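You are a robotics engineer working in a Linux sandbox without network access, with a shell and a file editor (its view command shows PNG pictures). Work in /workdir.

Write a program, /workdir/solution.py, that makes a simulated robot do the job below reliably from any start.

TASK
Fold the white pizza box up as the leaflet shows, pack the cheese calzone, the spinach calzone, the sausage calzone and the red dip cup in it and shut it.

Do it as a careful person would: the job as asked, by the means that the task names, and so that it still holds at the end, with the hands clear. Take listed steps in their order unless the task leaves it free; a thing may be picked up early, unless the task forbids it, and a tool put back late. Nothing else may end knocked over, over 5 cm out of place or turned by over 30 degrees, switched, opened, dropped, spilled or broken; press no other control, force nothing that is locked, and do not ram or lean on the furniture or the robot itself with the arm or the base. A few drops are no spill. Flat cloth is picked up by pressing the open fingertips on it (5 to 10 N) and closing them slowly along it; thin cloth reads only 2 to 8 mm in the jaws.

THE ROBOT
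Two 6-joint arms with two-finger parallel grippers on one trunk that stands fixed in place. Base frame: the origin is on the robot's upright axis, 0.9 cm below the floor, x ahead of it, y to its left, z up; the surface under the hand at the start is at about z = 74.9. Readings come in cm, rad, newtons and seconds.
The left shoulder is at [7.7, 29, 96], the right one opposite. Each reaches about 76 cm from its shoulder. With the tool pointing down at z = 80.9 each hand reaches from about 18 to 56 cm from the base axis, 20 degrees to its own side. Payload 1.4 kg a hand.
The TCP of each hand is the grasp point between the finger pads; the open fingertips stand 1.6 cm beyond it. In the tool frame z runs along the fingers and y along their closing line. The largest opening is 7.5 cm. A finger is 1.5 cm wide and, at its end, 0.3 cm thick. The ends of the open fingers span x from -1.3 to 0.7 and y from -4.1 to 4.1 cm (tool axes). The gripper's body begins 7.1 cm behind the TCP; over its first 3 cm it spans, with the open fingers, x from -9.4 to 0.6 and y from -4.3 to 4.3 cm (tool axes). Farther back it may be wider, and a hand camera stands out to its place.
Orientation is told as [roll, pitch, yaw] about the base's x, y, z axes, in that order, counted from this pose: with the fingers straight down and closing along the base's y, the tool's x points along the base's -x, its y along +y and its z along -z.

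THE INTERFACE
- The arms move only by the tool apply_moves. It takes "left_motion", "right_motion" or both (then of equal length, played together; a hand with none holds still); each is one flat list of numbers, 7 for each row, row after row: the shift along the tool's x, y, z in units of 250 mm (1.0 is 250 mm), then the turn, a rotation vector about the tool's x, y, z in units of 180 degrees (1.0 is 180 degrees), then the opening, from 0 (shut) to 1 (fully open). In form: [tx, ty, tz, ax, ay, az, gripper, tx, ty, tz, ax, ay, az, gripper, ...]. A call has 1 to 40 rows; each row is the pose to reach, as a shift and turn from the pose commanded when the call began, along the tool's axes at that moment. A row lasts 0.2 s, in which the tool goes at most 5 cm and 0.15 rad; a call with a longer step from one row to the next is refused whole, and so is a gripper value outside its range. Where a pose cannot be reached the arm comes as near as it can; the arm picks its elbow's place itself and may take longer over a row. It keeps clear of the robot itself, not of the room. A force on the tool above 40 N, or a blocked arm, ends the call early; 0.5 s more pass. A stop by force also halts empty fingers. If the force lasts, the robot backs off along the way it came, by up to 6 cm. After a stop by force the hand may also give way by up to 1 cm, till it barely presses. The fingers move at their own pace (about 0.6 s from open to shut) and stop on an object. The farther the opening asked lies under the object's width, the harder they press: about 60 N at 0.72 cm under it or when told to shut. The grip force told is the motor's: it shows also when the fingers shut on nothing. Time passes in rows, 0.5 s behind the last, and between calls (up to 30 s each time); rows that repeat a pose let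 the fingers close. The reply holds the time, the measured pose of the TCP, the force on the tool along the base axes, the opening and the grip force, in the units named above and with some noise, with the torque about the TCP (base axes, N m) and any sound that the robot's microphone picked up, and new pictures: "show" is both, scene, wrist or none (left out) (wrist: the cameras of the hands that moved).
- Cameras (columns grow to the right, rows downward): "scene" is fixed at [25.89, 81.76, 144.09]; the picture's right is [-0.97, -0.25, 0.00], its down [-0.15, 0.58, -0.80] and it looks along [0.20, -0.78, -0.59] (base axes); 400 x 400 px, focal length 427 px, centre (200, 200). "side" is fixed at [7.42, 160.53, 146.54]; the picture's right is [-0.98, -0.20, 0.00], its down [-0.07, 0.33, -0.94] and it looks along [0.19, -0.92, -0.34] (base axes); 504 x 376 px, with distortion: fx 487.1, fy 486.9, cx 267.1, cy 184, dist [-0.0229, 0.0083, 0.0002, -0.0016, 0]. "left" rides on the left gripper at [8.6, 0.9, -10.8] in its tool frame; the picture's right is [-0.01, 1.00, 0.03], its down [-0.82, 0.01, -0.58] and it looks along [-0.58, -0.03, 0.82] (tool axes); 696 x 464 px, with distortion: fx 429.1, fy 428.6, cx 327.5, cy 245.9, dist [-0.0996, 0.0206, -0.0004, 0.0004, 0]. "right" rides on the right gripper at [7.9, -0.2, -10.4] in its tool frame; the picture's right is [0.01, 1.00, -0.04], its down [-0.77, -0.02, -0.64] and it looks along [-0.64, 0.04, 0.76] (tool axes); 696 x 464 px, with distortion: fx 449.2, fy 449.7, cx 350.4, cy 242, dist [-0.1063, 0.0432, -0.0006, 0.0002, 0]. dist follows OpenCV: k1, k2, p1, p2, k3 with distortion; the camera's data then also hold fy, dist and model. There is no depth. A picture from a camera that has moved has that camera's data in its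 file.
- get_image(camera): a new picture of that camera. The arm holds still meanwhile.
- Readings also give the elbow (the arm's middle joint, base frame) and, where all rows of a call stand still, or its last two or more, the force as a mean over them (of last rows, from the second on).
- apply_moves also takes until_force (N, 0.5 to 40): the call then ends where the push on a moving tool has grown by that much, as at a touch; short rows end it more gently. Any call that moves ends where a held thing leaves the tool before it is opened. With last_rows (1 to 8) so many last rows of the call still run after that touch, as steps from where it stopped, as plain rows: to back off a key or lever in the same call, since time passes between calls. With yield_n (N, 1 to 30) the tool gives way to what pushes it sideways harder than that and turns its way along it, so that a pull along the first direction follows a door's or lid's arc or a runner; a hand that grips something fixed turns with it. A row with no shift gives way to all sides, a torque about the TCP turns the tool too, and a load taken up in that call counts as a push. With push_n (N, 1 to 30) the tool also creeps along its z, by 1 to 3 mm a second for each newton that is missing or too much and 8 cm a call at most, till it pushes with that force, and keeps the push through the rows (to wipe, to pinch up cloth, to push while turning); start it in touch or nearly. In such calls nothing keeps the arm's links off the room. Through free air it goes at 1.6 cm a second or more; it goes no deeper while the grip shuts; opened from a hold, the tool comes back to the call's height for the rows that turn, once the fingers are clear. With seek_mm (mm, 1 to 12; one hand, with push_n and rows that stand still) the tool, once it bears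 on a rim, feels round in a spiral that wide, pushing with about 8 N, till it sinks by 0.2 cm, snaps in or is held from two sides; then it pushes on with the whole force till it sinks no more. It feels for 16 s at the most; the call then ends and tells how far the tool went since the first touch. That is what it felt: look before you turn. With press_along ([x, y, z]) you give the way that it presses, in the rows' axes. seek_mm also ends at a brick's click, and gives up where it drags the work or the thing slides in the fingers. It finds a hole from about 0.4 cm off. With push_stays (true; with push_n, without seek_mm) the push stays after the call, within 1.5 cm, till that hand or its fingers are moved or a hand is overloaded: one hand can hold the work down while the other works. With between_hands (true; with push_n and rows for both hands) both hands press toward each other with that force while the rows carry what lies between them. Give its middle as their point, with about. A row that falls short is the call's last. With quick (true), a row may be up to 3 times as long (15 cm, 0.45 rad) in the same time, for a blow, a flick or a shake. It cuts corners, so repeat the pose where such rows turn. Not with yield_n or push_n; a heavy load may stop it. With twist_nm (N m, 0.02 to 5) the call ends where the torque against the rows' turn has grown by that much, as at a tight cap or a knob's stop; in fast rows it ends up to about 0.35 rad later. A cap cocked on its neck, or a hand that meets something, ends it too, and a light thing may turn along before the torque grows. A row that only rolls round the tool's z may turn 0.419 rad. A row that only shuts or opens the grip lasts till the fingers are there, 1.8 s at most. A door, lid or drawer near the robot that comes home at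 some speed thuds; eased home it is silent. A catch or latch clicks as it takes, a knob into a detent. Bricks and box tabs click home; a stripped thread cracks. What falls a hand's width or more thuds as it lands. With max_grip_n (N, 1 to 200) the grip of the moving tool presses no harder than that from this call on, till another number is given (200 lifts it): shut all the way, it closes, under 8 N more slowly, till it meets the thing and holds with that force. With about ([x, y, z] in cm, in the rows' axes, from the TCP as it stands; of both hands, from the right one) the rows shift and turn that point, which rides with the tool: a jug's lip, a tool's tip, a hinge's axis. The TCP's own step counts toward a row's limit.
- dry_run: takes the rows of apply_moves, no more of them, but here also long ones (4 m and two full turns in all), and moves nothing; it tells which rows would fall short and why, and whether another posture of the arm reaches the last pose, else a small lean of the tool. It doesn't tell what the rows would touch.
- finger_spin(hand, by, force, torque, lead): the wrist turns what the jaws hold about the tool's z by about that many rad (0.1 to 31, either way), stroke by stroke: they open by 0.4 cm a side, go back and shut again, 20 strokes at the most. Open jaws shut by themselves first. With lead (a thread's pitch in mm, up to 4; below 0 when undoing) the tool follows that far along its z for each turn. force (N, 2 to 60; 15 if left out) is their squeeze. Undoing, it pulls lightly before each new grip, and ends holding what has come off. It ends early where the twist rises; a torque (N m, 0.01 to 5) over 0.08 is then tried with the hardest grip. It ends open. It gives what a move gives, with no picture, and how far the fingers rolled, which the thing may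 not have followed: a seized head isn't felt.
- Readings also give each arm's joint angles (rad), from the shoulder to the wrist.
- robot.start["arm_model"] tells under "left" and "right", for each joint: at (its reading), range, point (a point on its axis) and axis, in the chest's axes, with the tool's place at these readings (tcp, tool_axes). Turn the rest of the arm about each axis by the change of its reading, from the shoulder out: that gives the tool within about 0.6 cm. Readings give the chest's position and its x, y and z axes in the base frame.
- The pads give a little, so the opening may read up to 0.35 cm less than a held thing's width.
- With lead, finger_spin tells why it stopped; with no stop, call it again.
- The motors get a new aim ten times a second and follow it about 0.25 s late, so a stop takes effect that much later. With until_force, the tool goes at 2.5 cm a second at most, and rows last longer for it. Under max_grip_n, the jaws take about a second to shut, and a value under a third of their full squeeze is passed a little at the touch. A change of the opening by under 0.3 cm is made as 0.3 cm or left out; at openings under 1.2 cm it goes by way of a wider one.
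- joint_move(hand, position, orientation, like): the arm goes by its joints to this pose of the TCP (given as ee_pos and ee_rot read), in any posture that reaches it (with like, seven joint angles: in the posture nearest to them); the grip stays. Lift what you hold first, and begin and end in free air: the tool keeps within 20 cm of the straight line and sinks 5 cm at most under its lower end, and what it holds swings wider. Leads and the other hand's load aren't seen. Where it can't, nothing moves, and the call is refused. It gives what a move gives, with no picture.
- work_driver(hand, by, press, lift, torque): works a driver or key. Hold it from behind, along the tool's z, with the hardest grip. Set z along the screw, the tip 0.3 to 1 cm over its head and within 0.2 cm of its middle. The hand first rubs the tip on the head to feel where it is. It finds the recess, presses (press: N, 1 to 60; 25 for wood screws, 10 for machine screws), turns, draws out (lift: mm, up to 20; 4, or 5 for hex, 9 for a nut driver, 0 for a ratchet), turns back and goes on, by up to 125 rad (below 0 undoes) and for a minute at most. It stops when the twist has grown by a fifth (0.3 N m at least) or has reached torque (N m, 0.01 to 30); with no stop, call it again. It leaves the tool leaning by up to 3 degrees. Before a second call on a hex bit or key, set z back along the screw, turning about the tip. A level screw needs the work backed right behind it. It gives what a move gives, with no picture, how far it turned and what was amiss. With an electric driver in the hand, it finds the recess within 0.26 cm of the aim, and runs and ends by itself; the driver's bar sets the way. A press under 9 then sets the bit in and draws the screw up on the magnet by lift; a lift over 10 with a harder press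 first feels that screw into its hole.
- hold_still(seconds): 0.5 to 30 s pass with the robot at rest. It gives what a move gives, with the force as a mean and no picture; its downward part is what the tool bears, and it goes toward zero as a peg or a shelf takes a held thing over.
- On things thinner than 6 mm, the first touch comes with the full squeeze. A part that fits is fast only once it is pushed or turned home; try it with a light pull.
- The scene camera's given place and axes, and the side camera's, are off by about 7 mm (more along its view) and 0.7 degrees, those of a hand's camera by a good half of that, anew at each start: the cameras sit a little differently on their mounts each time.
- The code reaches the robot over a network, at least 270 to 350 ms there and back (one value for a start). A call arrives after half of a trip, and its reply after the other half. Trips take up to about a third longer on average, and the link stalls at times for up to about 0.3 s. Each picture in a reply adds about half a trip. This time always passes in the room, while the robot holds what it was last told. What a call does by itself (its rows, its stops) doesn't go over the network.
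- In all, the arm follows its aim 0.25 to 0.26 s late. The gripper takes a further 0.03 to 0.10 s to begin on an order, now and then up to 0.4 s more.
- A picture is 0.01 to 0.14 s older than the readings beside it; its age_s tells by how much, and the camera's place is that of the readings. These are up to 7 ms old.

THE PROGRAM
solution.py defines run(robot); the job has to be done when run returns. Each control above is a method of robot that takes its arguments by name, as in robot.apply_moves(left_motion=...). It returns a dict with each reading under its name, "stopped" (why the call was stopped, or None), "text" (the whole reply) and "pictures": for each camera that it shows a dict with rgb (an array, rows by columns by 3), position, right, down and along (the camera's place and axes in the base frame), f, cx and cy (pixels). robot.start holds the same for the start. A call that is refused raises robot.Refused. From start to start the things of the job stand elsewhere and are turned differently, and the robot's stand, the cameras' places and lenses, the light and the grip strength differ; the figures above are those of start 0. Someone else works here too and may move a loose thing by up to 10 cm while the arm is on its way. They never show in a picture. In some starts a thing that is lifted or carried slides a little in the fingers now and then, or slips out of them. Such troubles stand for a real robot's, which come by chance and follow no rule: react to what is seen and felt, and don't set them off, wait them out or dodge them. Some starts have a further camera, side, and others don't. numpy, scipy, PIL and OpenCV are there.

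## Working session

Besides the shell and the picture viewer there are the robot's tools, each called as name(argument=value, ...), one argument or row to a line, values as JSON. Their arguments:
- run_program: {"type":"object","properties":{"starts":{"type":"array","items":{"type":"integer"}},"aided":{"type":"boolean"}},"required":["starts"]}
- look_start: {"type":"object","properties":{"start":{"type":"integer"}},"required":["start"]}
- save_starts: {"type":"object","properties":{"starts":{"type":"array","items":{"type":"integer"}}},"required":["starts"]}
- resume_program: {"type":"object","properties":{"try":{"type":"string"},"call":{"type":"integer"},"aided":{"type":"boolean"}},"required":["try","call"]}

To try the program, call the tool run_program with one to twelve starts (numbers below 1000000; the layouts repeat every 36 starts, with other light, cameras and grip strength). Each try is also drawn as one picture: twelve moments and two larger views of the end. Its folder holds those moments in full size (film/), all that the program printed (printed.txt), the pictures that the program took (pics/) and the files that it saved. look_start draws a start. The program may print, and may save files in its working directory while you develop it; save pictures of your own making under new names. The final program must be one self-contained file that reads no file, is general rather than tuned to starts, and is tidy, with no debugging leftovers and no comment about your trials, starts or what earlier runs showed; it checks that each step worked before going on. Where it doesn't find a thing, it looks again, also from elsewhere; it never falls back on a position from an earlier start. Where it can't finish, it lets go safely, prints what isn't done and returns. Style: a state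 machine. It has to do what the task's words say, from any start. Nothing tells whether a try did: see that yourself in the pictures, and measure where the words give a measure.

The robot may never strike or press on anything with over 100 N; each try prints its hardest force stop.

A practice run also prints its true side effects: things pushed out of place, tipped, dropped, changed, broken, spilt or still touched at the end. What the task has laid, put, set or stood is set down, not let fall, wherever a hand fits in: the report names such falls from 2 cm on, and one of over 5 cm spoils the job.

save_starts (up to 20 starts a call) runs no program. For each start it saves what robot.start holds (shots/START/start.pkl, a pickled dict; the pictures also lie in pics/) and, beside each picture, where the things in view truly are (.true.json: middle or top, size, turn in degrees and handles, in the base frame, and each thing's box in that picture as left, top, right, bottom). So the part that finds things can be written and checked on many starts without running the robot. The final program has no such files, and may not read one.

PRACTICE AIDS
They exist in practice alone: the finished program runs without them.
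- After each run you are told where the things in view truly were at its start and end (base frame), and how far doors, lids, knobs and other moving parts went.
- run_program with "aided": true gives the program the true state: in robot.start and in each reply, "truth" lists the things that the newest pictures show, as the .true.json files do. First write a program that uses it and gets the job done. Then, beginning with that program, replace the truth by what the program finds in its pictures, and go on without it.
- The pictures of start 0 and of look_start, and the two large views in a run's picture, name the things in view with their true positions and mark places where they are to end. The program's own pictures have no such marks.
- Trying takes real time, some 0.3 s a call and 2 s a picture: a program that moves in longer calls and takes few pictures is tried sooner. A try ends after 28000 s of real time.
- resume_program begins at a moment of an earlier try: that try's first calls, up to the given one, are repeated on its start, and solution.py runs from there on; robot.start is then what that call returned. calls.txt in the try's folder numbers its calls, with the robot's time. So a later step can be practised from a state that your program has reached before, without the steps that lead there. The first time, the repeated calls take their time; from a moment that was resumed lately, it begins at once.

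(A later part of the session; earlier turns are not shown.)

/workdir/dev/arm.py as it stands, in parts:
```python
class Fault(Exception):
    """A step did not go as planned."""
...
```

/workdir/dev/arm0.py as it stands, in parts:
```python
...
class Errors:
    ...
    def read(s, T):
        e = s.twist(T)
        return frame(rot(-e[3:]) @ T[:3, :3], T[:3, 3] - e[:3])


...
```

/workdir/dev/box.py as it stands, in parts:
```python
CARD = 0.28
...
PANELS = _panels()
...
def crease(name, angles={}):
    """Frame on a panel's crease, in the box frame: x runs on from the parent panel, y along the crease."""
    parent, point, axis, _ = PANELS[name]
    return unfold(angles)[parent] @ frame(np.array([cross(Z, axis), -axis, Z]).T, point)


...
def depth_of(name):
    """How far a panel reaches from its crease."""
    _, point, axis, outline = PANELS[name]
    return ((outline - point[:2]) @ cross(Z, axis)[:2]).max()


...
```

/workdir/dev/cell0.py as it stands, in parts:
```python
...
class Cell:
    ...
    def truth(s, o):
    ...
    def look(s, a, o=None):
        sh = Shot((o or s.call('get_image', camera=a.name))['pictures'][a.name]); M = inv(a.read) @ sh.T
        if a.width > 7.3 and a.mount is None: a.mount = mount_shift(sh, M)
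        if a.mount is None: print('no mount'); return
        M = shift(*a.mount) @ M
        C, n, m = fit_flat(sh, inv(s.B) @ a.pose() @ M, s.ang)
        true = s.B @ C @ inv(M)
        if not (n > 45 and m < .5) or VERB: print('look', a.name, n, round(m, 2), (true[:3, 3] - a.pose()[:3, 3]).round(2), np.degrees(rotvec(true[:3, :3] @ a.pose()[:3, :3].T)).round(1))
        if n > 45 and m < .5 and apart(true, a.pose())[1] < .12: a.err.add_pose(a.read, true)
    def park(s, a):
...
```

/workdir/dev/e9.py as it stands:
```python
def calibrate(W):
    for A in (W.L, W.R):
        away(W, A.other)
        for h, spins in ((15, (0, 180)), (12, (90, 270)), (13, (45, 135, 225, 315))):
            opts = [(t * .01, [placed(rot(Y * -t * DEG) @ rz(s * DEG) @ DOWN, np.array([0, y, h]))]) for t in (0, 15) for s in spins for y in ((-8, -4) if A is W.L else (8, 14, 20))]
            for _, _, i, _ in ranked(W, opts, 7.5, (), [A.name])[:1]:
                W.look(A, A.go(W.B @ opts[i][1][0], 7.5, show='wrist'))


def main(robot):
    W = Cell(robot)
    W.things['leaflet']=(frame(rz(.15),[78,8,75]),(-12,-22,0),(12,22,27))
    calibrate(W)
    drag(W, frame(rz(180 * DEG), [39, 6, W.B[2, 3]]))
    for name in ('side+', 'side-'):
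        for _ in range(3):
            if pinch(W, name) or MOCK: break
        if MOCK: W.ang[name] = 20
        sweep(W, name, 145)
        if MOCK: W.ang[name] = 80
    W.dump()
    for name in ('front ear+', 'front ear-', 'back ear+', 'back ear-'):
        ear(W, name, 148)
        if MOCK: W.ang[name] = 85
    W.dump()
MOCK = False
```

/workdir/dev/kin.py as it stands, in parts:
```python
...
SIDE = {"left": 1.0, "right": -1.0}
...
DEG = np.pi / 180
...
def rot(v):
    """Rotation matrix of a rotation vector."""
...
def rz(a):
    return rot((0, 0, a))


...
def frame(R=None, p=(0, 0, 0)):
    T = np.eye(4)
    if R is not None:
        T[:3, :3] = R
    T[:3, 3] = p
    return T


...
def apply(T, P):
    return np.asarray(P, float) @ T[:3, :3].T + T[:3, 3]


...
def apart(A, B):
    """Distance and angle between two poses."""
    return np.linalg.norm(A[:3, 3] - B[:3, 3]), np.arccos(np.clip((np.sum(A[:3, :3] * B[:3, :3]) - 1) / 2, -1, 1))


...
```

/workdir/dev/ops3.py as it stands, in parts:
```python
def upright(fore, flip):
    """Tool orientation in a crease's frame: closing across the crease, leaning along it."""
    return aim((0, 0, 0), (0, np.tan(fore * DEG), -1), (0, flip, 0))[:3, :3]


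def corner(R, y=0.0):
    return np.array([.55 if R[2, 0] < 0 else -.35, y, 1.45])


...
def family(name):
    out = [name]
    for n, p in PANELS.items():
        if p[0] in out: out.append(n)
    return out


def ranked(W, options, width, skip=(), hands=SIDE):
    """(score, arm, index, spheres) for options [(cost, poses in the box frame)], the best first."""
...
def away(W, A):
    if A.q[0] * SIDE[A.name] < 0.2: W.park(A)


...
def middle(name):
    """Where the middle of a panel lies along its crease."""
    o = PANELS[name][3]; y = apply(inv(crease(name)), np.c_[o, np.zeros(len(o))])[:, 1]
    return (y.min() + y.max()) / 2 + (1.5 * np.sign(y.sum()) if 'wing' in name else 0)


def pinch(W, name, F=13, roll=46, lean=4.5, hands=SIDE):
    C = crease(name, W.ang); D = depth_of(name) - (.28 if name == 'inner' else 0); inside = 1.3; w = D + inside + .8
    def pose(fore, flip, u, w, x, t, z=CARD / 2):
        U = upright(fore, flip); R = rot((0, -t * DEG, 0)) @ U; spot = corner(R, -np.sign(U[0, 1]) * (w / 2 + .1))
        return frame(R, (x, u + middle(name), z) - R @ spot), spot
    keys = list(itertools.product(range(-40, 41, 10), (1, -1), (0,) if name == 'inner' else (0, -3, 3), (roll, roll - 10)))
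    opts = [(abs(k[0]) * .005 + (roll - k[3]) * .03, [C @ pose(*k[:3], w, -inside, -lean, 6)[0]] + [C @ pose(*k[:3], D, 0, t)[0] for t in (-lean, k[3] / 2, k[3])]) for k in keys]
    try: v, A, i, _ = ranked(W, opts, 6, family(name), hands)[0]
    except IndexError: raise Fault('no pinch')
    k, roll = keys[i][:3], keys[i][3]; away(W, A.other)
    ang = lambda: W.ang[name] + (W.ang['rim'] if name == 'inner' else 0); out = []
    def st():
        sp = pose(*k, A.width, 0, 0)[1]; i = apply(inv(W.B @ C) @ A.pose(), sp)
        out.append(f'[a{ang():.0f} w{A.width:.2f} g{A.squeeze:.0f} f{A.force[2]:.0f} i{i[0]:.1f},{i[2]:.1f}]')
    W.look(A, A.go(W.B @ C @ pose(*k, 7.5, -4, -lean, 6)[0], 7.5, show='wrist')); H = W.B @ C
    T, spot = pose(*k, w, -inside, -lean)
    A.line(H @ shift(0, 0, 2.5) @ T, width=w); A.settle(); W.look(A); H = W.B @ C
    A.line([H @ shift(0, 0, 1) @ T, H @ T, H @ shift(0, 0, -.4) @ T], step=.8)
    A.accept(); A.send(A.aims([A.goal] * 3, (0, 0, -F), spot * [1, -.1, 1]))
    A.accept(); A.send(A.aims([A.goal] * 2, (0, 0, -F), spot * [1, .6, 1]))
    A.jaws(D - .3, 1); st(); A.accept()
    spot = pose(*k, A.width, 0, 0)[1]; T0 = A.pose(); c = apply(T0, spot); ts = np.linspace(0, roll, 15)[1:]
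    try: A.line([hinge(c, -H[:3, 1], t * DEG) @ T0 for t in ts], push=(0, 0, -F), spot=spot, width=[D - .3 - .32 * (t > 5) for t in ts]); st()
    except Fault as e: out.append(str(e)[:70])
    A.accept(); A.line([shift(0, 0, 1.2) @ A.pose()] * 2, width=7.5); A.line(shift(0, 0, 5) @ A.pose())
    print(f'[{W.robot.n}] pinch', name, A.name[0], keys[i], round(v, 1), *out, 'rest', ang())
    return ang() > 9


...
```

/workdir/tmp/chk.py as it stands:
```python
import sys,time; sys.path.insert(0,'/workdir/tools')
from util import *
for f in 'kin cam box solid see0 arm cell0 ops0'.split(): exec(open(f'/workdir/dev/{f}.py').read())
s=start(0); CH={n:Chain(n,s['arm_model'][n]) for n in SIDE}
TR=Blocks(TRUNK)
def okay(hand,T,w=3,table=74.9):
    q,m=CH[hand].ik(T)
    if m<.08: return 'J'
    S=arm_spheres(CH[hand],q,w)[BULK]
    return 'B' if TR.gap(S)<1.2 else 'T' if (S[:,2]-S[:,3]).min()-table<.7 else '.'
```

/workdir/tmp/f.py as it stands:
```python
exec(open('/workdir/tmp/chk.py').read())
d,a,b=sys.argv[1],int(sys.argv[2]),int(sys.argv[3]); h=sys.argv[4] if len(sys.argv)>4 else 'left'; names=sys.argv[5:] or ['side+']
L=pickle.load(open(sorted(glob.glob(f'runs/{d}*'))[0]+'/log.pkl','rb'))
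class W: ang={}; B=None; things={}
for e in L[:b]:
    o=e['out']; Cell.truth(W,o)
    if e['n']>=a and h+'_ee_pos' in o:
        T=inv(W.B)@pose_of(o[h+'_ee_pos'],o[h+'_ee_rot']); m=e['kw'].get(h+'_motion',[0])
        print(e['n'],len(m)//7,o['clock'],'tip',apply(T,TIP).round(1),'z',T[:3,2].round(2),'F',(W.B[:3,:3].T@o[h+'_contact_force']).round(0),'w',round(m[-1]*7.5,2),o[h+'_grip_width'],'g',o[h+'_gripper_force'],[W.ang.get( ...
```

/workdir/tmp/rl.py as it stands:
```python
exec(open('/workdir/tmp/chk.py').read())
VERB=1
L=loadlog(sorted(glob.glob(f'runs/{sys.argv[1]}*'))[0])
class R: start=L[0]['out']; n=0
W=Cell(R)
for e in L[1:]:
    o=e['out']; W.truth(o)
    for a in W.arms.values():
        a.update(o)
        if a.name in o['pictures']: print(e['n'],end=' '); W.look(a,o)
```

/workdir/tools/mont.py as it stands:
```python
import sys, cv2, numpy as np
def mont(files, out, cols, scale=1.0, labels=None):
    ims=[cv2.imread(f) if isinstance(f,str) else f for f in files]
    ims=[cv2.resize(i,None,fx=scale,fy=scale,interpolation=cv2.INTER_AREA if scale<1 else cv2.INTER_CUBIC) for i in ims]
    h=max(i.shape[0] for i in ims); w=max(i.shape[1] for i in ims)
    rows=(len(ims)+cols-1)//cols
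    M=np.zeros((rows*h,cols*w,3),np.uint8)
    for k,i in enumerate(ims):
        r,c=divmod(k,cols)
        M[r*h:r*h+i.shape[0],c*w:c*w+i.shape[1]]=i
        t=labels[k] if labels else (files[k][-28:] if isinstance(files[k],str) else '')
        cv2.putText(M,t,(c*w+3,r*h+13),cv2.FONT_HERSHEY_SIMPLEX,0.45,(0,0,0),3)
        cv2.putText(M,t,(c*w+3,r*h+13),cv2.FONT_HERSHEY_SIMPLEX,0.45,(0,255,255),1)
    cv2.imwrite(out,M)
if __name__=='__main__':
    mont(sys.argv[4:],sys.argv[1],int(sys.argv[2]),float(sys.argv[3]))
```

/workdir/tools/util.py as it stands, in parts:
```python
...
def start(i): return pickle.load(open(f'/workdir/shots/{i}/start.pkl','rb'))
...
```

```bash
cd /workdir && python3 - <<'E'
s=open('dev/cell0.py').read()
s=s.replace("and apart(true, a.pose())[1] < .12:","and apart(true, a.pose())[1] < (.12 if len(a.err.data) < 2 else .04) and apart(true, a.pose())[0] < (2 if len(a.err.data) < 2 else .7):")
open('dev/cell0.py','w').write(s)
s=open('dev/ops3.py').read()
a=s.index("def pinch(W"); b=s.index("    ang = lambda: W.ang[name]")
s=s[:a]+'''def pinched(name, fore, flip, u, w, x, t, z=CARD / 2):
    U = upright(fore, flip); R = rot((0, -t * DEG, 0)) @ U; spot = corner(R, -np.sign(U[0, 1]) * (w / 2 + .1))
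    return frame(R, (x, u + middle(name), z) - R @ spot), spot


def plan_pinch(W, name, roll=46, lean=4.5, hands=SIDE):
    C = crease(name, W.ang); D = depth_of(name) - (.28 if name == 'inner' else 0); inside = 1.3; w = D + inside + .8
    keys = list(itertools.product(range(-40, 41, 10), (1, -1), (0,) if name == 'inner' else (0, -3, 3, -6, 6) if 'side' in name else (0, -4, 4), (roll, roll - 10)))
    opts = [(abs(k[0]) * .005 + abs(k[2]) * .015 + (roll - k[3]) * .03, [C @ pinched(name, *k[:3], w, -inside, -lean, 6)[0]] + [C @ pinched(name, *k[:3], D, 0, t)[0] for t in (-lean, k[3] / 2, k[3])]) for k in keys]
    try: v, A, i, _ = ranked(W, opts, 6, family(name), hands)[0]
    except IndexError: raise Fault('no pinch')
    return v, A, keys[i]


def pinch(W, name, F=13, roll=46, lean=4.5, hands=SIDE):
    C = crease(name, W.ang); D = depth_of(name) - (.28 if name == 'inner' else 0); inside = 1.3; w = D + inside + .8
    pose = lambda *a: pinched(name, *a)
    v, A, key = plan_pinch(W, name, roll, lean, hands); k, roll = key[:3], key[3]; away(W, A.other)
'''+s[b:].replace("A.name[0], keys[i], round(v, 1), *out, 'rest', ang()","A.name[0], key, round(v, 1), *out, 'rest', ang()")
open('dev/ops3.py','w').write(s)
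E
sed -i 's/cell0 ops0/cell0 ops3/' tmp/chk.py
cat > tmp/feas.py <<'E'
exec(open('/workdir/tmp/chk.py').read())
def tr(f,*a):
    try: r=f(*a); return f'{r[1].name[0]}{r[0]:.1f}'
    except Fault: return ' -- '
for i in range(int(sys.argv[1]),36,2):
    class R: start=start(i); n=0
    R.start['truth']=list(truth(i).values())
    W=Cell(R); W.things={}; out=[]
    for n in('side+','side-','wing+','wing-','flap'):
        out.append(tr(plan_pinch,W,n)); W.ang[n]=20; out.append(tr(plan_sweep,W,n,145 if n!='flap' else 165)+'|'); W.ang[n]=80
        if n=='side-':
            for e in('front ear+', 'front ear-', 'back ear+', 'back ear-'): out.append(tr(plan_ear,W,e,148)); W.ang[e]=85
            out.append('|'+tr(plan_pinch,W,'inner')+'|')
    print(f'{i:2d}',*out,W.B[:2,3].round(),W.b['yaw'],flush=True)
E
(python3 tmp/feas.py 0 > tmp/o0.txt & python3 tmp/feas.py 1 > tmp/o1.txt; wait); sort -n tmp/o0.txt tmp/o1.txt
```

```text
 0 r0.5 r0.8| r0.3 r0.8| l0.9 l0.9 r0.7 r0.9 | -- |  --   -- | r0.4 r0.9| r0.1 r0.7| [39.  2.] 165.0
 1 r0.3 l0.9| r0.0 r0.7| l1.0 l0.7 l0.9 r0.9 | -- | r0.3 l0.3| r0.4 r0.9| r0.3 r0.9| [45. 11.] 159.0
 2 r0.3 l0.9|  --  r0.4| l1.0  --  l0.9 r0.9 | -- | r0.4 l0.9| r0.4 r0.8| r0.3 r0.9| [50.  4.] 162.0
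 3 r0.5 l0.9| r0.1 r0.7| l0.9 l0.9 r0.9 r0.9 | -- | r0.4 r0.4| r0.4 r0.9| r0.3 r0.9| [42.  1.] 167.0
 4 l0.4 r0.9|  --  l0.6| l0.9 l0.9 r0.9 l0.5 | -- |  --  r0.9|  --   -- | r0.3 r0.9| [48. 13.] -167.0
 5  --   -- | l0.5 l0.9| l0.3 l1.0 l0.8 l0.9 | -- |  --   -- | r0.4 r0.8| r0.3 r0.9| [33. 17.] -177.0
 6 r0.5 l0.9| r0.4 r0.8| l0.9 r0.5 r0.7 r0.8 | -- |  --   -- | r0.4 r0.6|  --  r0.5| [ 43. -11.] 155.0
 7 r0.4 l0.9| r0.1 r0.6| l1.0 l0.9 l0.9 r0.9 | -- | r0.4 l0.7| r0.4 r0.9| r0.3 r0.9| [44.  6.] 165.0
 8  --   -- | l0.5 l0.8|  --  l0.9  --  r0.9 | -- |  --   -- | r0.4 r0.9|  --  r0.5| [29.  6.] 176.0
 9 l0.2 l0.9|  --   -- | l0.9 l0.9 r0.9 r0.8 | -- | r0.3 l0.8|  --  r0.8| r0.3 r0.9| [48.  9.] 174.0
10 l0.5 l0.9| r0.2 r0.8| l1.0 l0.7 l0.8 l0.9 | -- |  --   -- | r0.4 r0.9|  --   -- | [42. 16.] 144.0
11  --   -- | l0.5 l0.9| l0.9 l1.0 l0.9 l1.0 | -- | l0.1 l0.3| r0.3 r0.8| r0.3 r0.9| [35. 25.] -179.0
12 r0.5 r0.8| r0.4 r0.8| l0.9 l0.9 r0.5 r0.9 | -- |  --   -- | r0.4 r0.9|  --  r0.5| [38.  0.] 161.0
13 l0.4 r0.9|  --  l0.4| l0.9 l0.9 r0.9 r0.8 | -- | r0.2 r0.9|  --   -- | r0.3 r0.9| [45.  6.] -177.0
14 l0.1 r0.8| l0.5 l0.9|  --  l0.9 r0.9 l0.8 | -- | r0.1 r0.9|  --   -- | r0.3 r0.9| [31.  7.] -141.0
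15 l0.5 r0.9| l0.4 l0.8| l0.9 l0.9 r0.9 l0.7 | -- |  --  r0.8|  --   -- | r0.2 r0.8| [43.  9.] -155.0
16 l0.5 r0.7| l0.5 l0.9| l0.1 l0.9 l0.9 l0.9 | -- | l0.3 r0.9|  --  l0.2| r0.3 r0.9| [37. 25.] -155.0
17 l0.5 r0.9| l0.2 l0.8| l0.9 l0.9 r0.9 r0.8 | -- |  --  r0.8|  --   -- | r0.3 r0.9| [44.  6.] -168.0
18 l0.5 l0.9| l0.5 l0.8| l1.0 l1.0 l0.9 r0.8 | -- | r0.4 l0.9| r0.3 r0.8| r0.3 r0.9| [40. 17.] 179.0
19 r0.1 l0.9|  --   -- | l1.0 l0.8 r0.9 r0.8 | -- | r0.3 l0.9|  --  r0.7| r0.3 r0.9| [49. 10.] 173.0
20 l0.5 l0.9| l0.5 l0.7| l1.0 l0.8 l0.8 l0.9 | -- |  --   -- | l0.4 r0.8|  --   -- | [42. 26.] 143.0
21 r0.3 l0.9|  --  r0.6| l1.0  --  l0.9 r0.9 | -- | r0.4 l0.9| r0.4 r0.9| r0.3 r0.9| [50.  5.] 153.0
22 l0.5 l0.9| l0.5 l0.8| l1.0 l1.0 l0.9 l0.9 | -- | r0.3 l0.9|  --  r0.7| r0.3 r0.9| [42. 22.] -177.0
23 r0.4 l0.9| r0.1 r0.7| l0.9 l0.9 l0.9 r0.9 | -- | r0.4 r0.7| r0.4 r0.9| r0.3 r0.9| [42.  5.] 171.0
24 r0.1 l0.9|  --   -- | l1.0 l0.7 l0.9 r0.8 | -- | r0.4 l0.9| r0.4 r0.8| r0.3 r0.9| [48. 14.] 161.0
25 l0.5 r0.9| l0.3 l0.8| l0.9 l0.9 r0.9 r0.8 | -- |  --  r0.9|  --   -- | r0.3 r0.9| [43. 12.] -166.0
26 l0.5 r0.9| l0.3 l0.8| l0.9 l0.9 r1.0  --  | -- |  --  r0.7|  --   -- | r0.2 r0.6| [47.  8.] -155.0
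27 l0.3 l0.8| l0.5 r0.9|  --  r1.0 l0.9 r0.9 | -- | l0.4 l0.9|  --   -- |  --  l0.5| [46.  3.] 33.0
28 l0.5 r0.9| l0.5 l0.9| l0.8 l0.9 r0.9 r0.8 | -- |  --  r0.9|  --   -- | r0.3 r0.9| [39. 10.] -160.0
29 r0.4 l0.9|  --  r0.5| l0.9 l0.8 r0.9 r0.8 | -- | r0.4 r0.8| r0.4 r0.9| r0.3 r0.9| [45.  1.] 174.0
30 l0.2 l0.9|  --   -- | l1.0 l0.7 l0.9 r0.8 | -- | r0.4 l0.9| r0.3 r0.8| r0.3 r0.9| [47. 19.] 160.0
31 l0.4 l0.9|  --  r0.5| l0.9 l0.8 r0.9 r0.8 | -- | r0.4 r0.7| r0.3 r0.7| r0.3 r0.7| [44. -0.] 178.0
32 r0.4 r0.9|  --  l0.6| l0.9 l0.9 r0.9 r0.8 | -- | r0.4 r0.0|  --   -- | r0.3  -- | [42. -9.] -173.0
33 r0.4 l0.9| r0.1 r0.7| l1.0 l0.9 l0.9 r0.9 | -- | r0.2  -- | r0.4 r0.9| r0.3 r0.9| [43.  5.] 162.0
34 r0.5 l0.9| r0.5 r0.9| l1.0 l0.7 l0.6 r0.8 | -- |  --   -- |  --  r0.1|  --   -- | [39.  2.] 135.0
35  --  l0.9|  --   -- | l1.0 l0.7 l0.9 r0.8 | -- | r0.1 l0.9|  --   -- | r0.3 r0.9| [51. 16.] 176.0
```

```bash
cd /workdir && cat > tmp/lay.py <<'E'
exec(open('/workdir/tmp/chk.py').read())
from mont import mont
ims=[]
for i in range(36):
    T=truth(i); im=np.full((170,270,3),255,np.uint8); px=lambda P:np.int32(np.c_[135-np.array(P)[:,1]*2,170-np.array(P)[:,0]*2]*4)
    b=T['white pizza box']; B=frame(rz(b['yaw']*DEG),b['centre'])
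    for BB,c in((frame(rz(177*DEG),(40,14,0)),(200,255,200)),(B,(90,90,90))):
      for n,p in PANELS.items():
        o=px(apply(BB,np.c_[p[3],np.zeros(len(p[3]))]))
        (cv2.fillPoly(im,[o],c,cv2.LINE_AA,2) if c[0]==200 else cv2.polylines(im,[o],1,c,1,cv2.LINE_AA,2))
    for n,t in T.items():
        if 'pizza' in n or 'size' not in t: continue
        s=np.array(t['size'])/2; P=apply(frame(rz(t['yaw']*DEG),t['centre']),s*[[1,1,0],[1,-1,0],[-1,-1,0],[-1,1,0]])
        cv2.fillPoly(im,[px(P)],(0,0,255) if 'cup' in n else (0,160,255) if 'calz' in n else (255,100,0),cv2.LINE_AA,2)
    for y in(30,-30): cv2.circle(im,(135-2*y,158),104,(255,200,200),1)
    cv2.rectangle(im,(0,0),(269,169),(0,0,0))
    ims.append(im)
mont(ims,'tmp/lay.png',6,labels=[str(i) for i in range(36)])
E
python3 tmp/lay.py
```

```text
(no output)
```

View /workdir/tmp/lay.png

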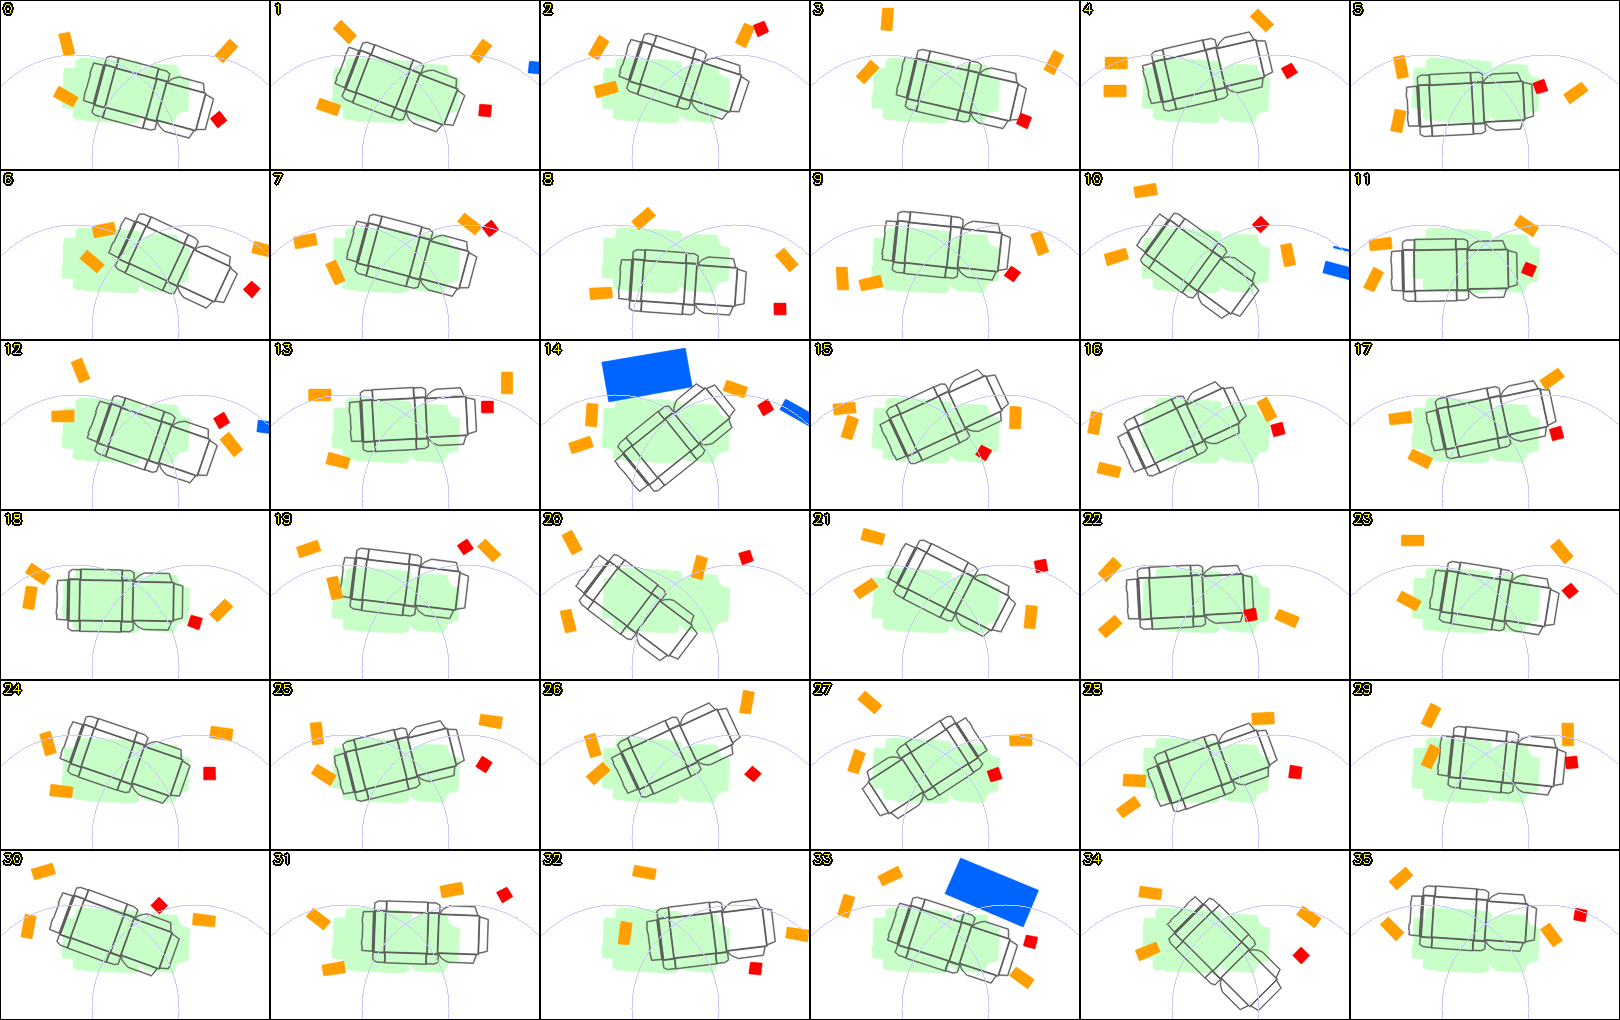

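```bash
cd /workdir && sed -i '/drag(W/d; s/\[78,8,75\]/[80,8,75]/' dev/e9.py && sed -i "s/(0,) if name == 'inner'/(0, -2.5, 2.5) if name == 'inner'/" dev/ops3.py && ./mk kin cam box solid see0 arm cell0 ops3 e9; python3 tools/mock.py 18 | cut -c1-80
```

```text
[17] pinch side+ l (0, -1, 0, 36) 0.5 [a0 w5.02 g10 f0 i-0.1,-0.4] [a0 w4.70 g10
[30] sweep side+ l (20, -1, 0, -10, -10) [0. 9.] 0.9 50:20(0.0) 90:20(0.0) 145:2
[40] pinch side- l (-10, 1, 0, 46) 0.4 [a0 w5.02 g10 f0 i-0.1,-0.4] [a0 w4.70 g1
[53] sweep side- l (-10, 1, 3, 0, -5) [6. 8.] 0.8 50:20(0.0) 90:20(0.0) 145:20(0
dump 53
[66] ear front ear+ l 0 [-6. 26.] 1.0 50:-0(0.0)/80 95:-0(0.0)/80 148:-0(0.0)/80
[79] ear front ear- l 0 [-6. 26.] 1.0 50:-0(0.0)/80 95:-0(0.0)/80 148:-0(0.0)/80
[92] ear back ear+ l 15 [-6. 26.] 0.9 50:0(0.1)/80 95:0(0.0)/80 148:0(0.0)/80 pe
[105] ear back ear- r 30 [ 0. -8.] 0.8 50:0(0.0)/80 95:0(0.0)/80 148:0(0.0)/80 p
dump 105
calls 105 cpu 4.0
```

run_program(
  starts=[18],
  aided=true,
)

```text
start 18: the program ran to its end; ended at 107 s after 40 calls; force stops 0; side effects: none; picture: runs/031_start18/film.png
truly, at the start (base frame, cm): white pizza box middle [39.9, 17.2, 74.6], turned 179.0 degrees; cheese calzone middle [41.4, 52.7, 75.5], turned -9.0 degrees; white pizza box inside top [39.9, 17.0, 74.7], turned 179.0 degrees; spinach calzone middle [53.3, 48.8, 75.5], turned 56.0 degrees; sausage calzone middle [35.0, -42.9, 75.5], turned 136.0 degrees; red dip cup middle [29.2, -29.8, 75.7], turned 164.0 degrees; white pizza box right front ear middle [27.4, 30.8, 74.6], turned to -0.0 degrees (shut 90.0, open 0.0); white pizza box right side middle [27.1, 17.5, 74.6], turned to 0.0 degrees (shut 90.0, open 0.0); white pizza box front wall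 middle [40.2, 30.5, 74.6], turned to -0.0 degrees (shut 90.0, open 0.0); white pizza box wall top middle [40.3, 33.5, 74.6], turned to -0.0 degrees (shut 90.0, open 0.0); white pizza box inner wall middle [40.4, 36.4, 74.6], turned to 0.0 degrees (shut 90.0, open 0.0); white pizza box lid flap middle [39.0, -21.3, 74.6], turned to 0.0 degrees (shut 90.0, open 0.0); white pizza box right back ear middle [26.8, 4.3, 74.6], turned to 0.0 degrees (shut 90.0, open 0.0); white pizza box left front ear middle [53.0, 30.1, 74.6], turned to -0.0 degrees (shut 90.0, open 0.0); white pizza box back wall middle [39.6, 3.9, 74.6], turned to -0.0 degrees (shut 90.0, open 0.0); white pizza box left side middle [52.7, 16.9, 74.6], turned to 0.0 degrees (shut 90.0, open 0.0)
truly, at the end (base frame, cm): white pizza box middle [45.1, 16.7, 74.6], turned 170.0 degrees; cheese calzone middle [41.4, 52.7, 75.5], turned -9.0 degrees; white pizza box inside top [45.1, 16.6, 74.7], turned 170.0 degrees; spinach calzone middle [53.3, 48.8, 75.5], turned 56.0 degrees; sausage calzone middle [35.0, -42.9, 75.5], turned 136.0 degrees; red dip cup middle [29.2, -29.8, 75.7], turned 164.0 degrees; white pizza box back wall middle [42.7, 3.6, 74.6], turned to 0.0 degrees (shut 90.0, open 0.0); white pizza box left back ear middle [55.4, 1.4, 74.6], turned to 0.3 degrees (shut 90.0, open 0.0); white pizza box left side middle [57.7, 14.5, 74.6], turned to 0.0 degrees (shut 90.0, open 0.0); white pizza box right back ear middle [30.8, 5.9, 76.4], turned to 0.1 degrees (shut 90.0, open 0.0); white pizza box lid middle [40.5, -9.0, 74.6], turned to -0.0 degrees (shut 90.0, open 0.0); white pizza box right side middle [33.2, 18.9, 76.4], turned to 41.9 degrees (shut 90.0, open 0.0); white pizza box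 left lid wing middle [52.0, -11.4, 74.6], turned to 0.0 degrees (shut 90.0, open 0.0); white pizza box front wall middle [47.5, 29.9, 74.6], turned to 0.0 degrees (shut 90.0, open 0.0); white pizza box right lid wing middle [28.8, -7.2, 74.6], turned to 0.0 degrees (shut 90.0, open 0.0); white pizza box right front ear middle [35.6, 31.9, 76.4], turned to 0.0 degrees (shut 90.0, open 0.0)
truly, parts that move: white pizza box right front ear turns from 90 (shut) to 0 (open) degrees: -0 at the start, -0 to -0 on the way, 0 at the end; white pizza box right side turns from 90 (shut) to 0 (open) degrees: 0 at the start, 0 to 76.7 on the way, 41.9 at the end; white pizza box front wall turns from 90 (shut) to 0 (open) degrees: -0 at the start, -0 to -0 on the way, 0 at the end; white pizza box wall top turns from 90 (shut) to 0 (open) degrees: -0 at the start, -0 to -0 on the way, -0 at the end; white pizza box inner wall turns from 90 (shut) to 0 (open) degrees: 0 at the start, 0 to 0 on the way, -0 at the end; white pizza box lid flap turns from 90 (shut) to 0 (open) degrees: 0 at the start, 0 to 0 on the way, 0 at the end; white pizza box right back ear turns from 90 (shut) to 0 (open) degrees: 0 at the start, 0 to 0.1 on the way, 0.1 at the end; white pizza box left front ear turns from 90 (shut) to 0 (open) degrees: -0 at the start, -0 to -0 on the way, 0 at the end
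look right 124 0.52 [-0.21 -0.74 -0.46] [-0.  -0.3 -0.1]
[21] pinch side+ l (0, -1, 0, 36) 0.5 [a0 w5.13 g3 f19 i1.0,0.2] [a34 w4.85 g7 f11 i0.9,-0.2] rest 10.6
look left 0 9 [0.25 1.41 0.44] [ 1.1 -6.1 -0.4]
[40] sweep side+ l (0, -1, -3, -10, -10) [-6.  9.] 0.9 50:26(1.3) 90:44(2.8) 145:27(4.7) peak 38.4 rest 41.9 moved [5.54 0.16]
  File "solution.py", line 979, in run
    main(r)
  File "solution.py", line 939, in main
    if pinch(W, name) or MOCK: break
  File "solution.py", line 838, in pinch
    v, A, key = plan_pinch(W, name, roll, lean, hands); k, roll = key[:3], key[3]; away(W, A.other)
  File "solution.py", line 831, in plan_pinch
    except IndexError: raise Fault('no pinch')
<run_path>.Fault: no pinch
calls 40 cpu 1.9
```

```bash
cd /workdir && python3 tmp/rl.py 031; python3 tmp/f.py 031 10 41 left; python3 tmp/f.py 031 22 41 right | cut -c1-90
```

```text
1 look left 103 0.15 [0.2  0.11 0.41] [ 3.5  4.7 -4.3]
2 look left 123 0.18 [ 0.36  0.37 -0.11] [ 3.9  3.3 -4. ]
3 look left 120 0.19 [ 0.09 -0.01  0.13] [ 0.   0.3 -0.9]
5 look right 125 0.13 [ 0.51 -0.74 -0.09] [-1.9  3.3  0.4]
6 look right 124 0.53 [-0.21 -0.73 -0.46] [-0.  -0.3 -0.1]
7 look right 136 0.17 [ 0.17 -0.72 -0.63] [-0.4  0.5  0. ]
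9 look left 65 0.29 [1.05 2.91 3.27] [ 3.9 -3.2 -1. ]
14 look left 57 0.1 [1.42 2.63 2.1 ] [ 3.9  1.7 -0.9]
26 look left 0 9 [0.26 1.4  0.44] [ 1.1 -6.1 -0.5]
39 look left 41 0.25 [-17.61 -13.37   2.1 ] [ 18.6 -15.4  26.5]
10 4 36.6 tip [13.2 -0.4  2.1] z [-0.1   0.07 -0.99] F [-0. -1.  3.] w 7.42 7.5 g 0.0 [0.0] [39.9, 17.2, 74.6] 0 
11 2 37.9 tip [12.8  0.   2.6] z [-0.12  0.09 -0.99] F [-2.  1. -1.] w 7.42 7.5 g 0.1 [0.0] [39.9, 17.2, 74.6] 0 
12 2 39.1 tip [12.9  0.1  2.1] z [-0.1   0.08 -0.99] F [ 2. -3.  0.] w 7.42 7.5 g 0.0 [0.0] [39.9, 17.2, 74.6] 0 
13 2 40.4 tip [13.2 -0.   2.5] z [-0.11  0.08 -0.99] F [-3.  2. -2.] w 7.42 7.5 g 0.0 [0.0] [39.9, 17.2, 74.6] 0 
15 6 43.0 tip [13.7 -0.2  0.3] z [-0.1   0.06 -0.99] F [ 1. -1. 18.] w 7.42 7.5 g 0.0 [0.0] [39.9, 17.2, 74.6] 0 
16 4 44.6 tip [13.9 -0.1  0.2] z [-0.09  0.07 -0.99] F [-2.  0. 20.] w 7.42 7.47 g 0.1 [0.0] [39.9, 17.2, 74.6] 0 
17 3 46.1 tip [13.9 -0.1  0.2] z [-0.09  0.07 -0.99] F [-3.  1. 20.] w 7.42 7.45 g 0.1 [0.0] [39.9, 17.2, 74.6] 0 
18 1 47.3 tip [14.1 -0.2  0.1] z [-0.07  0.07 -1.  ] F [-0.  2. 19.] w 5.02 5.13 g 3.3 [0.0] [39.5, 17.2, 74.6] 0 
19 18 51.8 tip [13.5 -0.8  1.1] z [ 0.5   0.04 -0.87] F [ 4. -0. 11.] w 4.7 4.85 g 6.9 [34.0] [39.5, 17.2, 74.6] 0 
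20 3 53.2 tip [14.  -0.5  2.6] z [ 0.52  0.05 -0.85] F [-1.  1. -3.] w 7.5 7.45 g 0.0 [10.6] [39.6, 17.2, 74.6] 0 
21 5 55.0 tip [13.9 -0.3  7.6] z [ 0.51  0.06 -0.86] F [-0. -1. -3.] w 7.5 7.45 g 0.0 [10.6] [39.6, 17.2, 74.6] 0 
22 21 60.8 tip [ 13.4 -26.   21.1] z [-0.22 -0.09 -0.97] F [-4. -1.  2.] w 7.5 7.45 g 0.1 [10.6] [39.6, 17.2, 74.6] 0 
23 0 66.5 tip [ 13.4 -26.   21. ] z [-0.21 -0.09 -0.97] F [-3. -3.  1.] w 0.0 7.45 g 0.0 [10.6] [39.6, 17.2, 74.6] 0 
24 0 68.7 tip [ 13.2 -25.9  21. ] z [-0.22 -0.09 -0.97] F [-3. -2.  3.] w 0.0 7.45 g 0.0 [10.6] [39.6, 17.4, 74.6] 0 
25 0 70.4 tip [ 13.2 -25.9  21. ] z [-0.22 -0.09 -0.97] F [-4. -2.  2.] w 0.0 7.45 g 0.1 [10.6] [39.6, 17.4, 74.6] 0 
26 20 75.2 tip [13.7 -3.5  5.7] z [-0.19  0.07 -0.98] F [-0. -0.  3.] w 7.5 7.45 g 0.1 [10.6] [39.6, 17.4, 74.6] 0 
27 7 77.7 tip [13.9 -3.6  0.8] z [-0.18  0.06 -0.98] F [ 1. -0.  8.] w 7.5 7.45 g 0.0 [10.6] [39.6, 17.4, 74.6] 0 
28 2 78.9 tip [13.8 -3.5  0.8] z [-0.18  0.05 -0.98] F [ 5. -6.  6.] w 7.5 7.47 g 1.0 [10.6] [39.6, 17.5, 74.6] 0 
29 2 80.2 tip [13.8 -3.4  0.8] z [-0.18  0.05 -0.98] F [ 5. -7.  6.] w 7.5 7.47 g 1.0 [10.6] [39.6, 17.5, 74.6] 0 
30 2 81.4 tip [12.3 -2.4  1.4] z [-0.23  0.09 -0.97] F [-1. -1. -3.] w 7.5 7.47 g 1.2 [11.5] [39.7, 17.4, 74.6] 0 
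31 8 83.8 tip [11.5 -2.7  2.4] z [-0.18  0.07 -0.98] F [ 6.  0. -5.] w 7.5 7.5 g 2.5 [25.8] [39.9, 17.6, 74.6] 0 
32 7 86.1 tip [10.6 -2.9  3.4] z [-0.13  0.03 -0.99] F [10. -5. -0.] w 7.5 7.5 g 1.9 [44.3] [40.5, 17.9, 74.6] 0 
33 9 88.7 tip [11.5 -3.   1.6] z [-0.07  0.01 -1.  ] F [13. -3.  4.] w 7.5 7.5 g 2.4 [27.0] [42.2, 17.6, 74.6] 0 
34 3 90.2 tip [11.1 -3.2  2.4] z [-0.15 -0.02 -0.99] F [11. -3. -0.] w 7.5 7.5 g 2.1 [29.9] [44.1, 17.2, 74.6] 0 
35 2 91.4 tip [10.7 -2.7  3.1] z [-0.19 -0.   -0.98] F [12. -6.  0.] w 7.5 7.5 g 2.4 [37.8] [45.0, 16.8, 74.6] 0 
36 2 92.7 tip [10.6 -2.7  3.2] z [-0.19  0.   -0.98] F [ 8. -3.  4.] w 7.5 7.5 g 2.9 [38.4] [45.0, 16.8, 74.6] 0 
37 0 98.5 tip [10.6 -2.8  3.2] z [-0.2   0.   -0.98] F [ 8. -5.  5.] w 0.0 7.5 g 2.1 [38.4] [45.1, 16.7, 74.6] 0 
38 13 102.0 tip [8.2 0.5 6.3] z [-0.45  0.1  -0.89] F [-2. -3. -1.] w 7.5 7.5 g 1.3 [76.7] [45.1, 16.7, 74.6] 0 
39 7 104.2 tip [-0.1  3.6 17.7] z [-0.74  0.21 -0.64] F [-0.  1. -1.] w 7.5 7.45 g 0.0 [41.9] [45.1, 16.7, 74.6] 0 
40 0 107.2 tip [-0.1  3.6 17.7] z [-0.74  0.21 -0.64] F [-0. -1. -3.] w 0.0 7.45 g 0.1 [41.9] [45.1, 16.7, 74.6] 0 
22 0 60.8 tip [11.  60.9 21.5] z [-0.18  0.11 -0.98] F [-4.  1.  2.] w 0.0 7.5 g 0.1 [10.6
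23 24 66.5 tip [-5.   7.1  3.3] z [-0.04 -0.52 -0.85] F [5. 4. 2.] w 0.0 0.0 g 41.1 [10.6]
24 7 68.7 tip [-4.6  7.1  1. ] z [-0.05 -0.54 -0.84] F [3. 2. 5.] w 0.0 0.0 g 41.0 [10.6] 
25 4 70.4 tip [-4.4  7.1  0.6] z [-0.03 -0.55 -0.84] F [-3.  0. 18.] w 0.0 0.0 g 41.0 [10.
26 0 75.2 tip [-4.4  7.1  0.6] z [-0.03 -0.55 -0.83] F [-3.  0. 16.] w 0.0 0.0 g 40.6 [10.
27 0 77.7 tip [-4.4  7.1  0.6] z [-0.03 -0.55 -0.83] F [-3.  0. 17.] w 0.0 0.0 g 40.8 [10.
28 0 78.9 tip [-4.4  7.2  0.6] z [-0.03 -0.55 -0.83] F [-2.  0. 16.] w 0.0 0.0 g 40.8 [10.
29 0 80.2 tip [-4.4  7.2  0.6] z [-0.03 -0.55 -0.83] F [-3. -1. 16.] w 0.0 0.0 g 40.7 [10.
30 0 81.4 tip [-4.3  7.1  0.6] z [-0.03 -0.55 -0.83] F [-3. -0. 18.] w 0.0 0.0 g 40.4 [11.
31 0 83.8 tip [-4.4  7.1  0.6] z [-0.02 -0.56 -0.83] F [-3. -0. 16.] w 0.0 0.0 g 40.3 [25.
32 0 86.1 tip [-4.2  7.2  0.6] z [-0.01 -0.56 -0.83] F [-4.  0. 16.] w 0.0 0.0 g 40.9 [44.
33 0 88.7 tip [-3.9  7.1  0.7] z [-0.01 -0.56 -0.83] F [-3.  1. 15.] w 0.0 0.0 g 40.6 [27.
34 0 90.2 tip [-3.6  7.1  0.7] z [-0.03 -0.56 -0.83] F [-4.  2. 16.] w 0.0 0.0 g 41.1 [29.
35 0 91.4 tip [-3.4  7.1  0.7] z [-0.05 -0.56 -0.83] F [-6.  4. 16.] w 0.0 0.0 g 40.7 [37.
36 0 92.7 tip [-3.5  7.1  0.7] z [-0.06 -0.56 -0.83] F [-6.  4. 16.] w 0.0 0.0 g 40.7 [38.
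37 0 98.5 tip [-3.4  7.   0.7] z [-0.06 -0.56 -0.83] F [-6.  4. 18.] w 0.0 0.0 g 40.7 [38.
38 0 102.0 tip [-3.4  7.   0.7] z [-0.06 -0.56 -0.83] F [-4.  4. 17.] w 0.0 0.0 g 40.7 [76
39 0 104.2 tip [-3.4  7.   0.7] z [-0.06 -0.56 -0.83] F [-3.  3. 14.] w 0.0 0.0 g 41.2 [41
40 9 107.2 tip [-3.5  7.1  7.2] z [-0.05 -0.56 -0.83] F [-0.  0. -2.] w 0.0 0.0 g 40.8 [41
```

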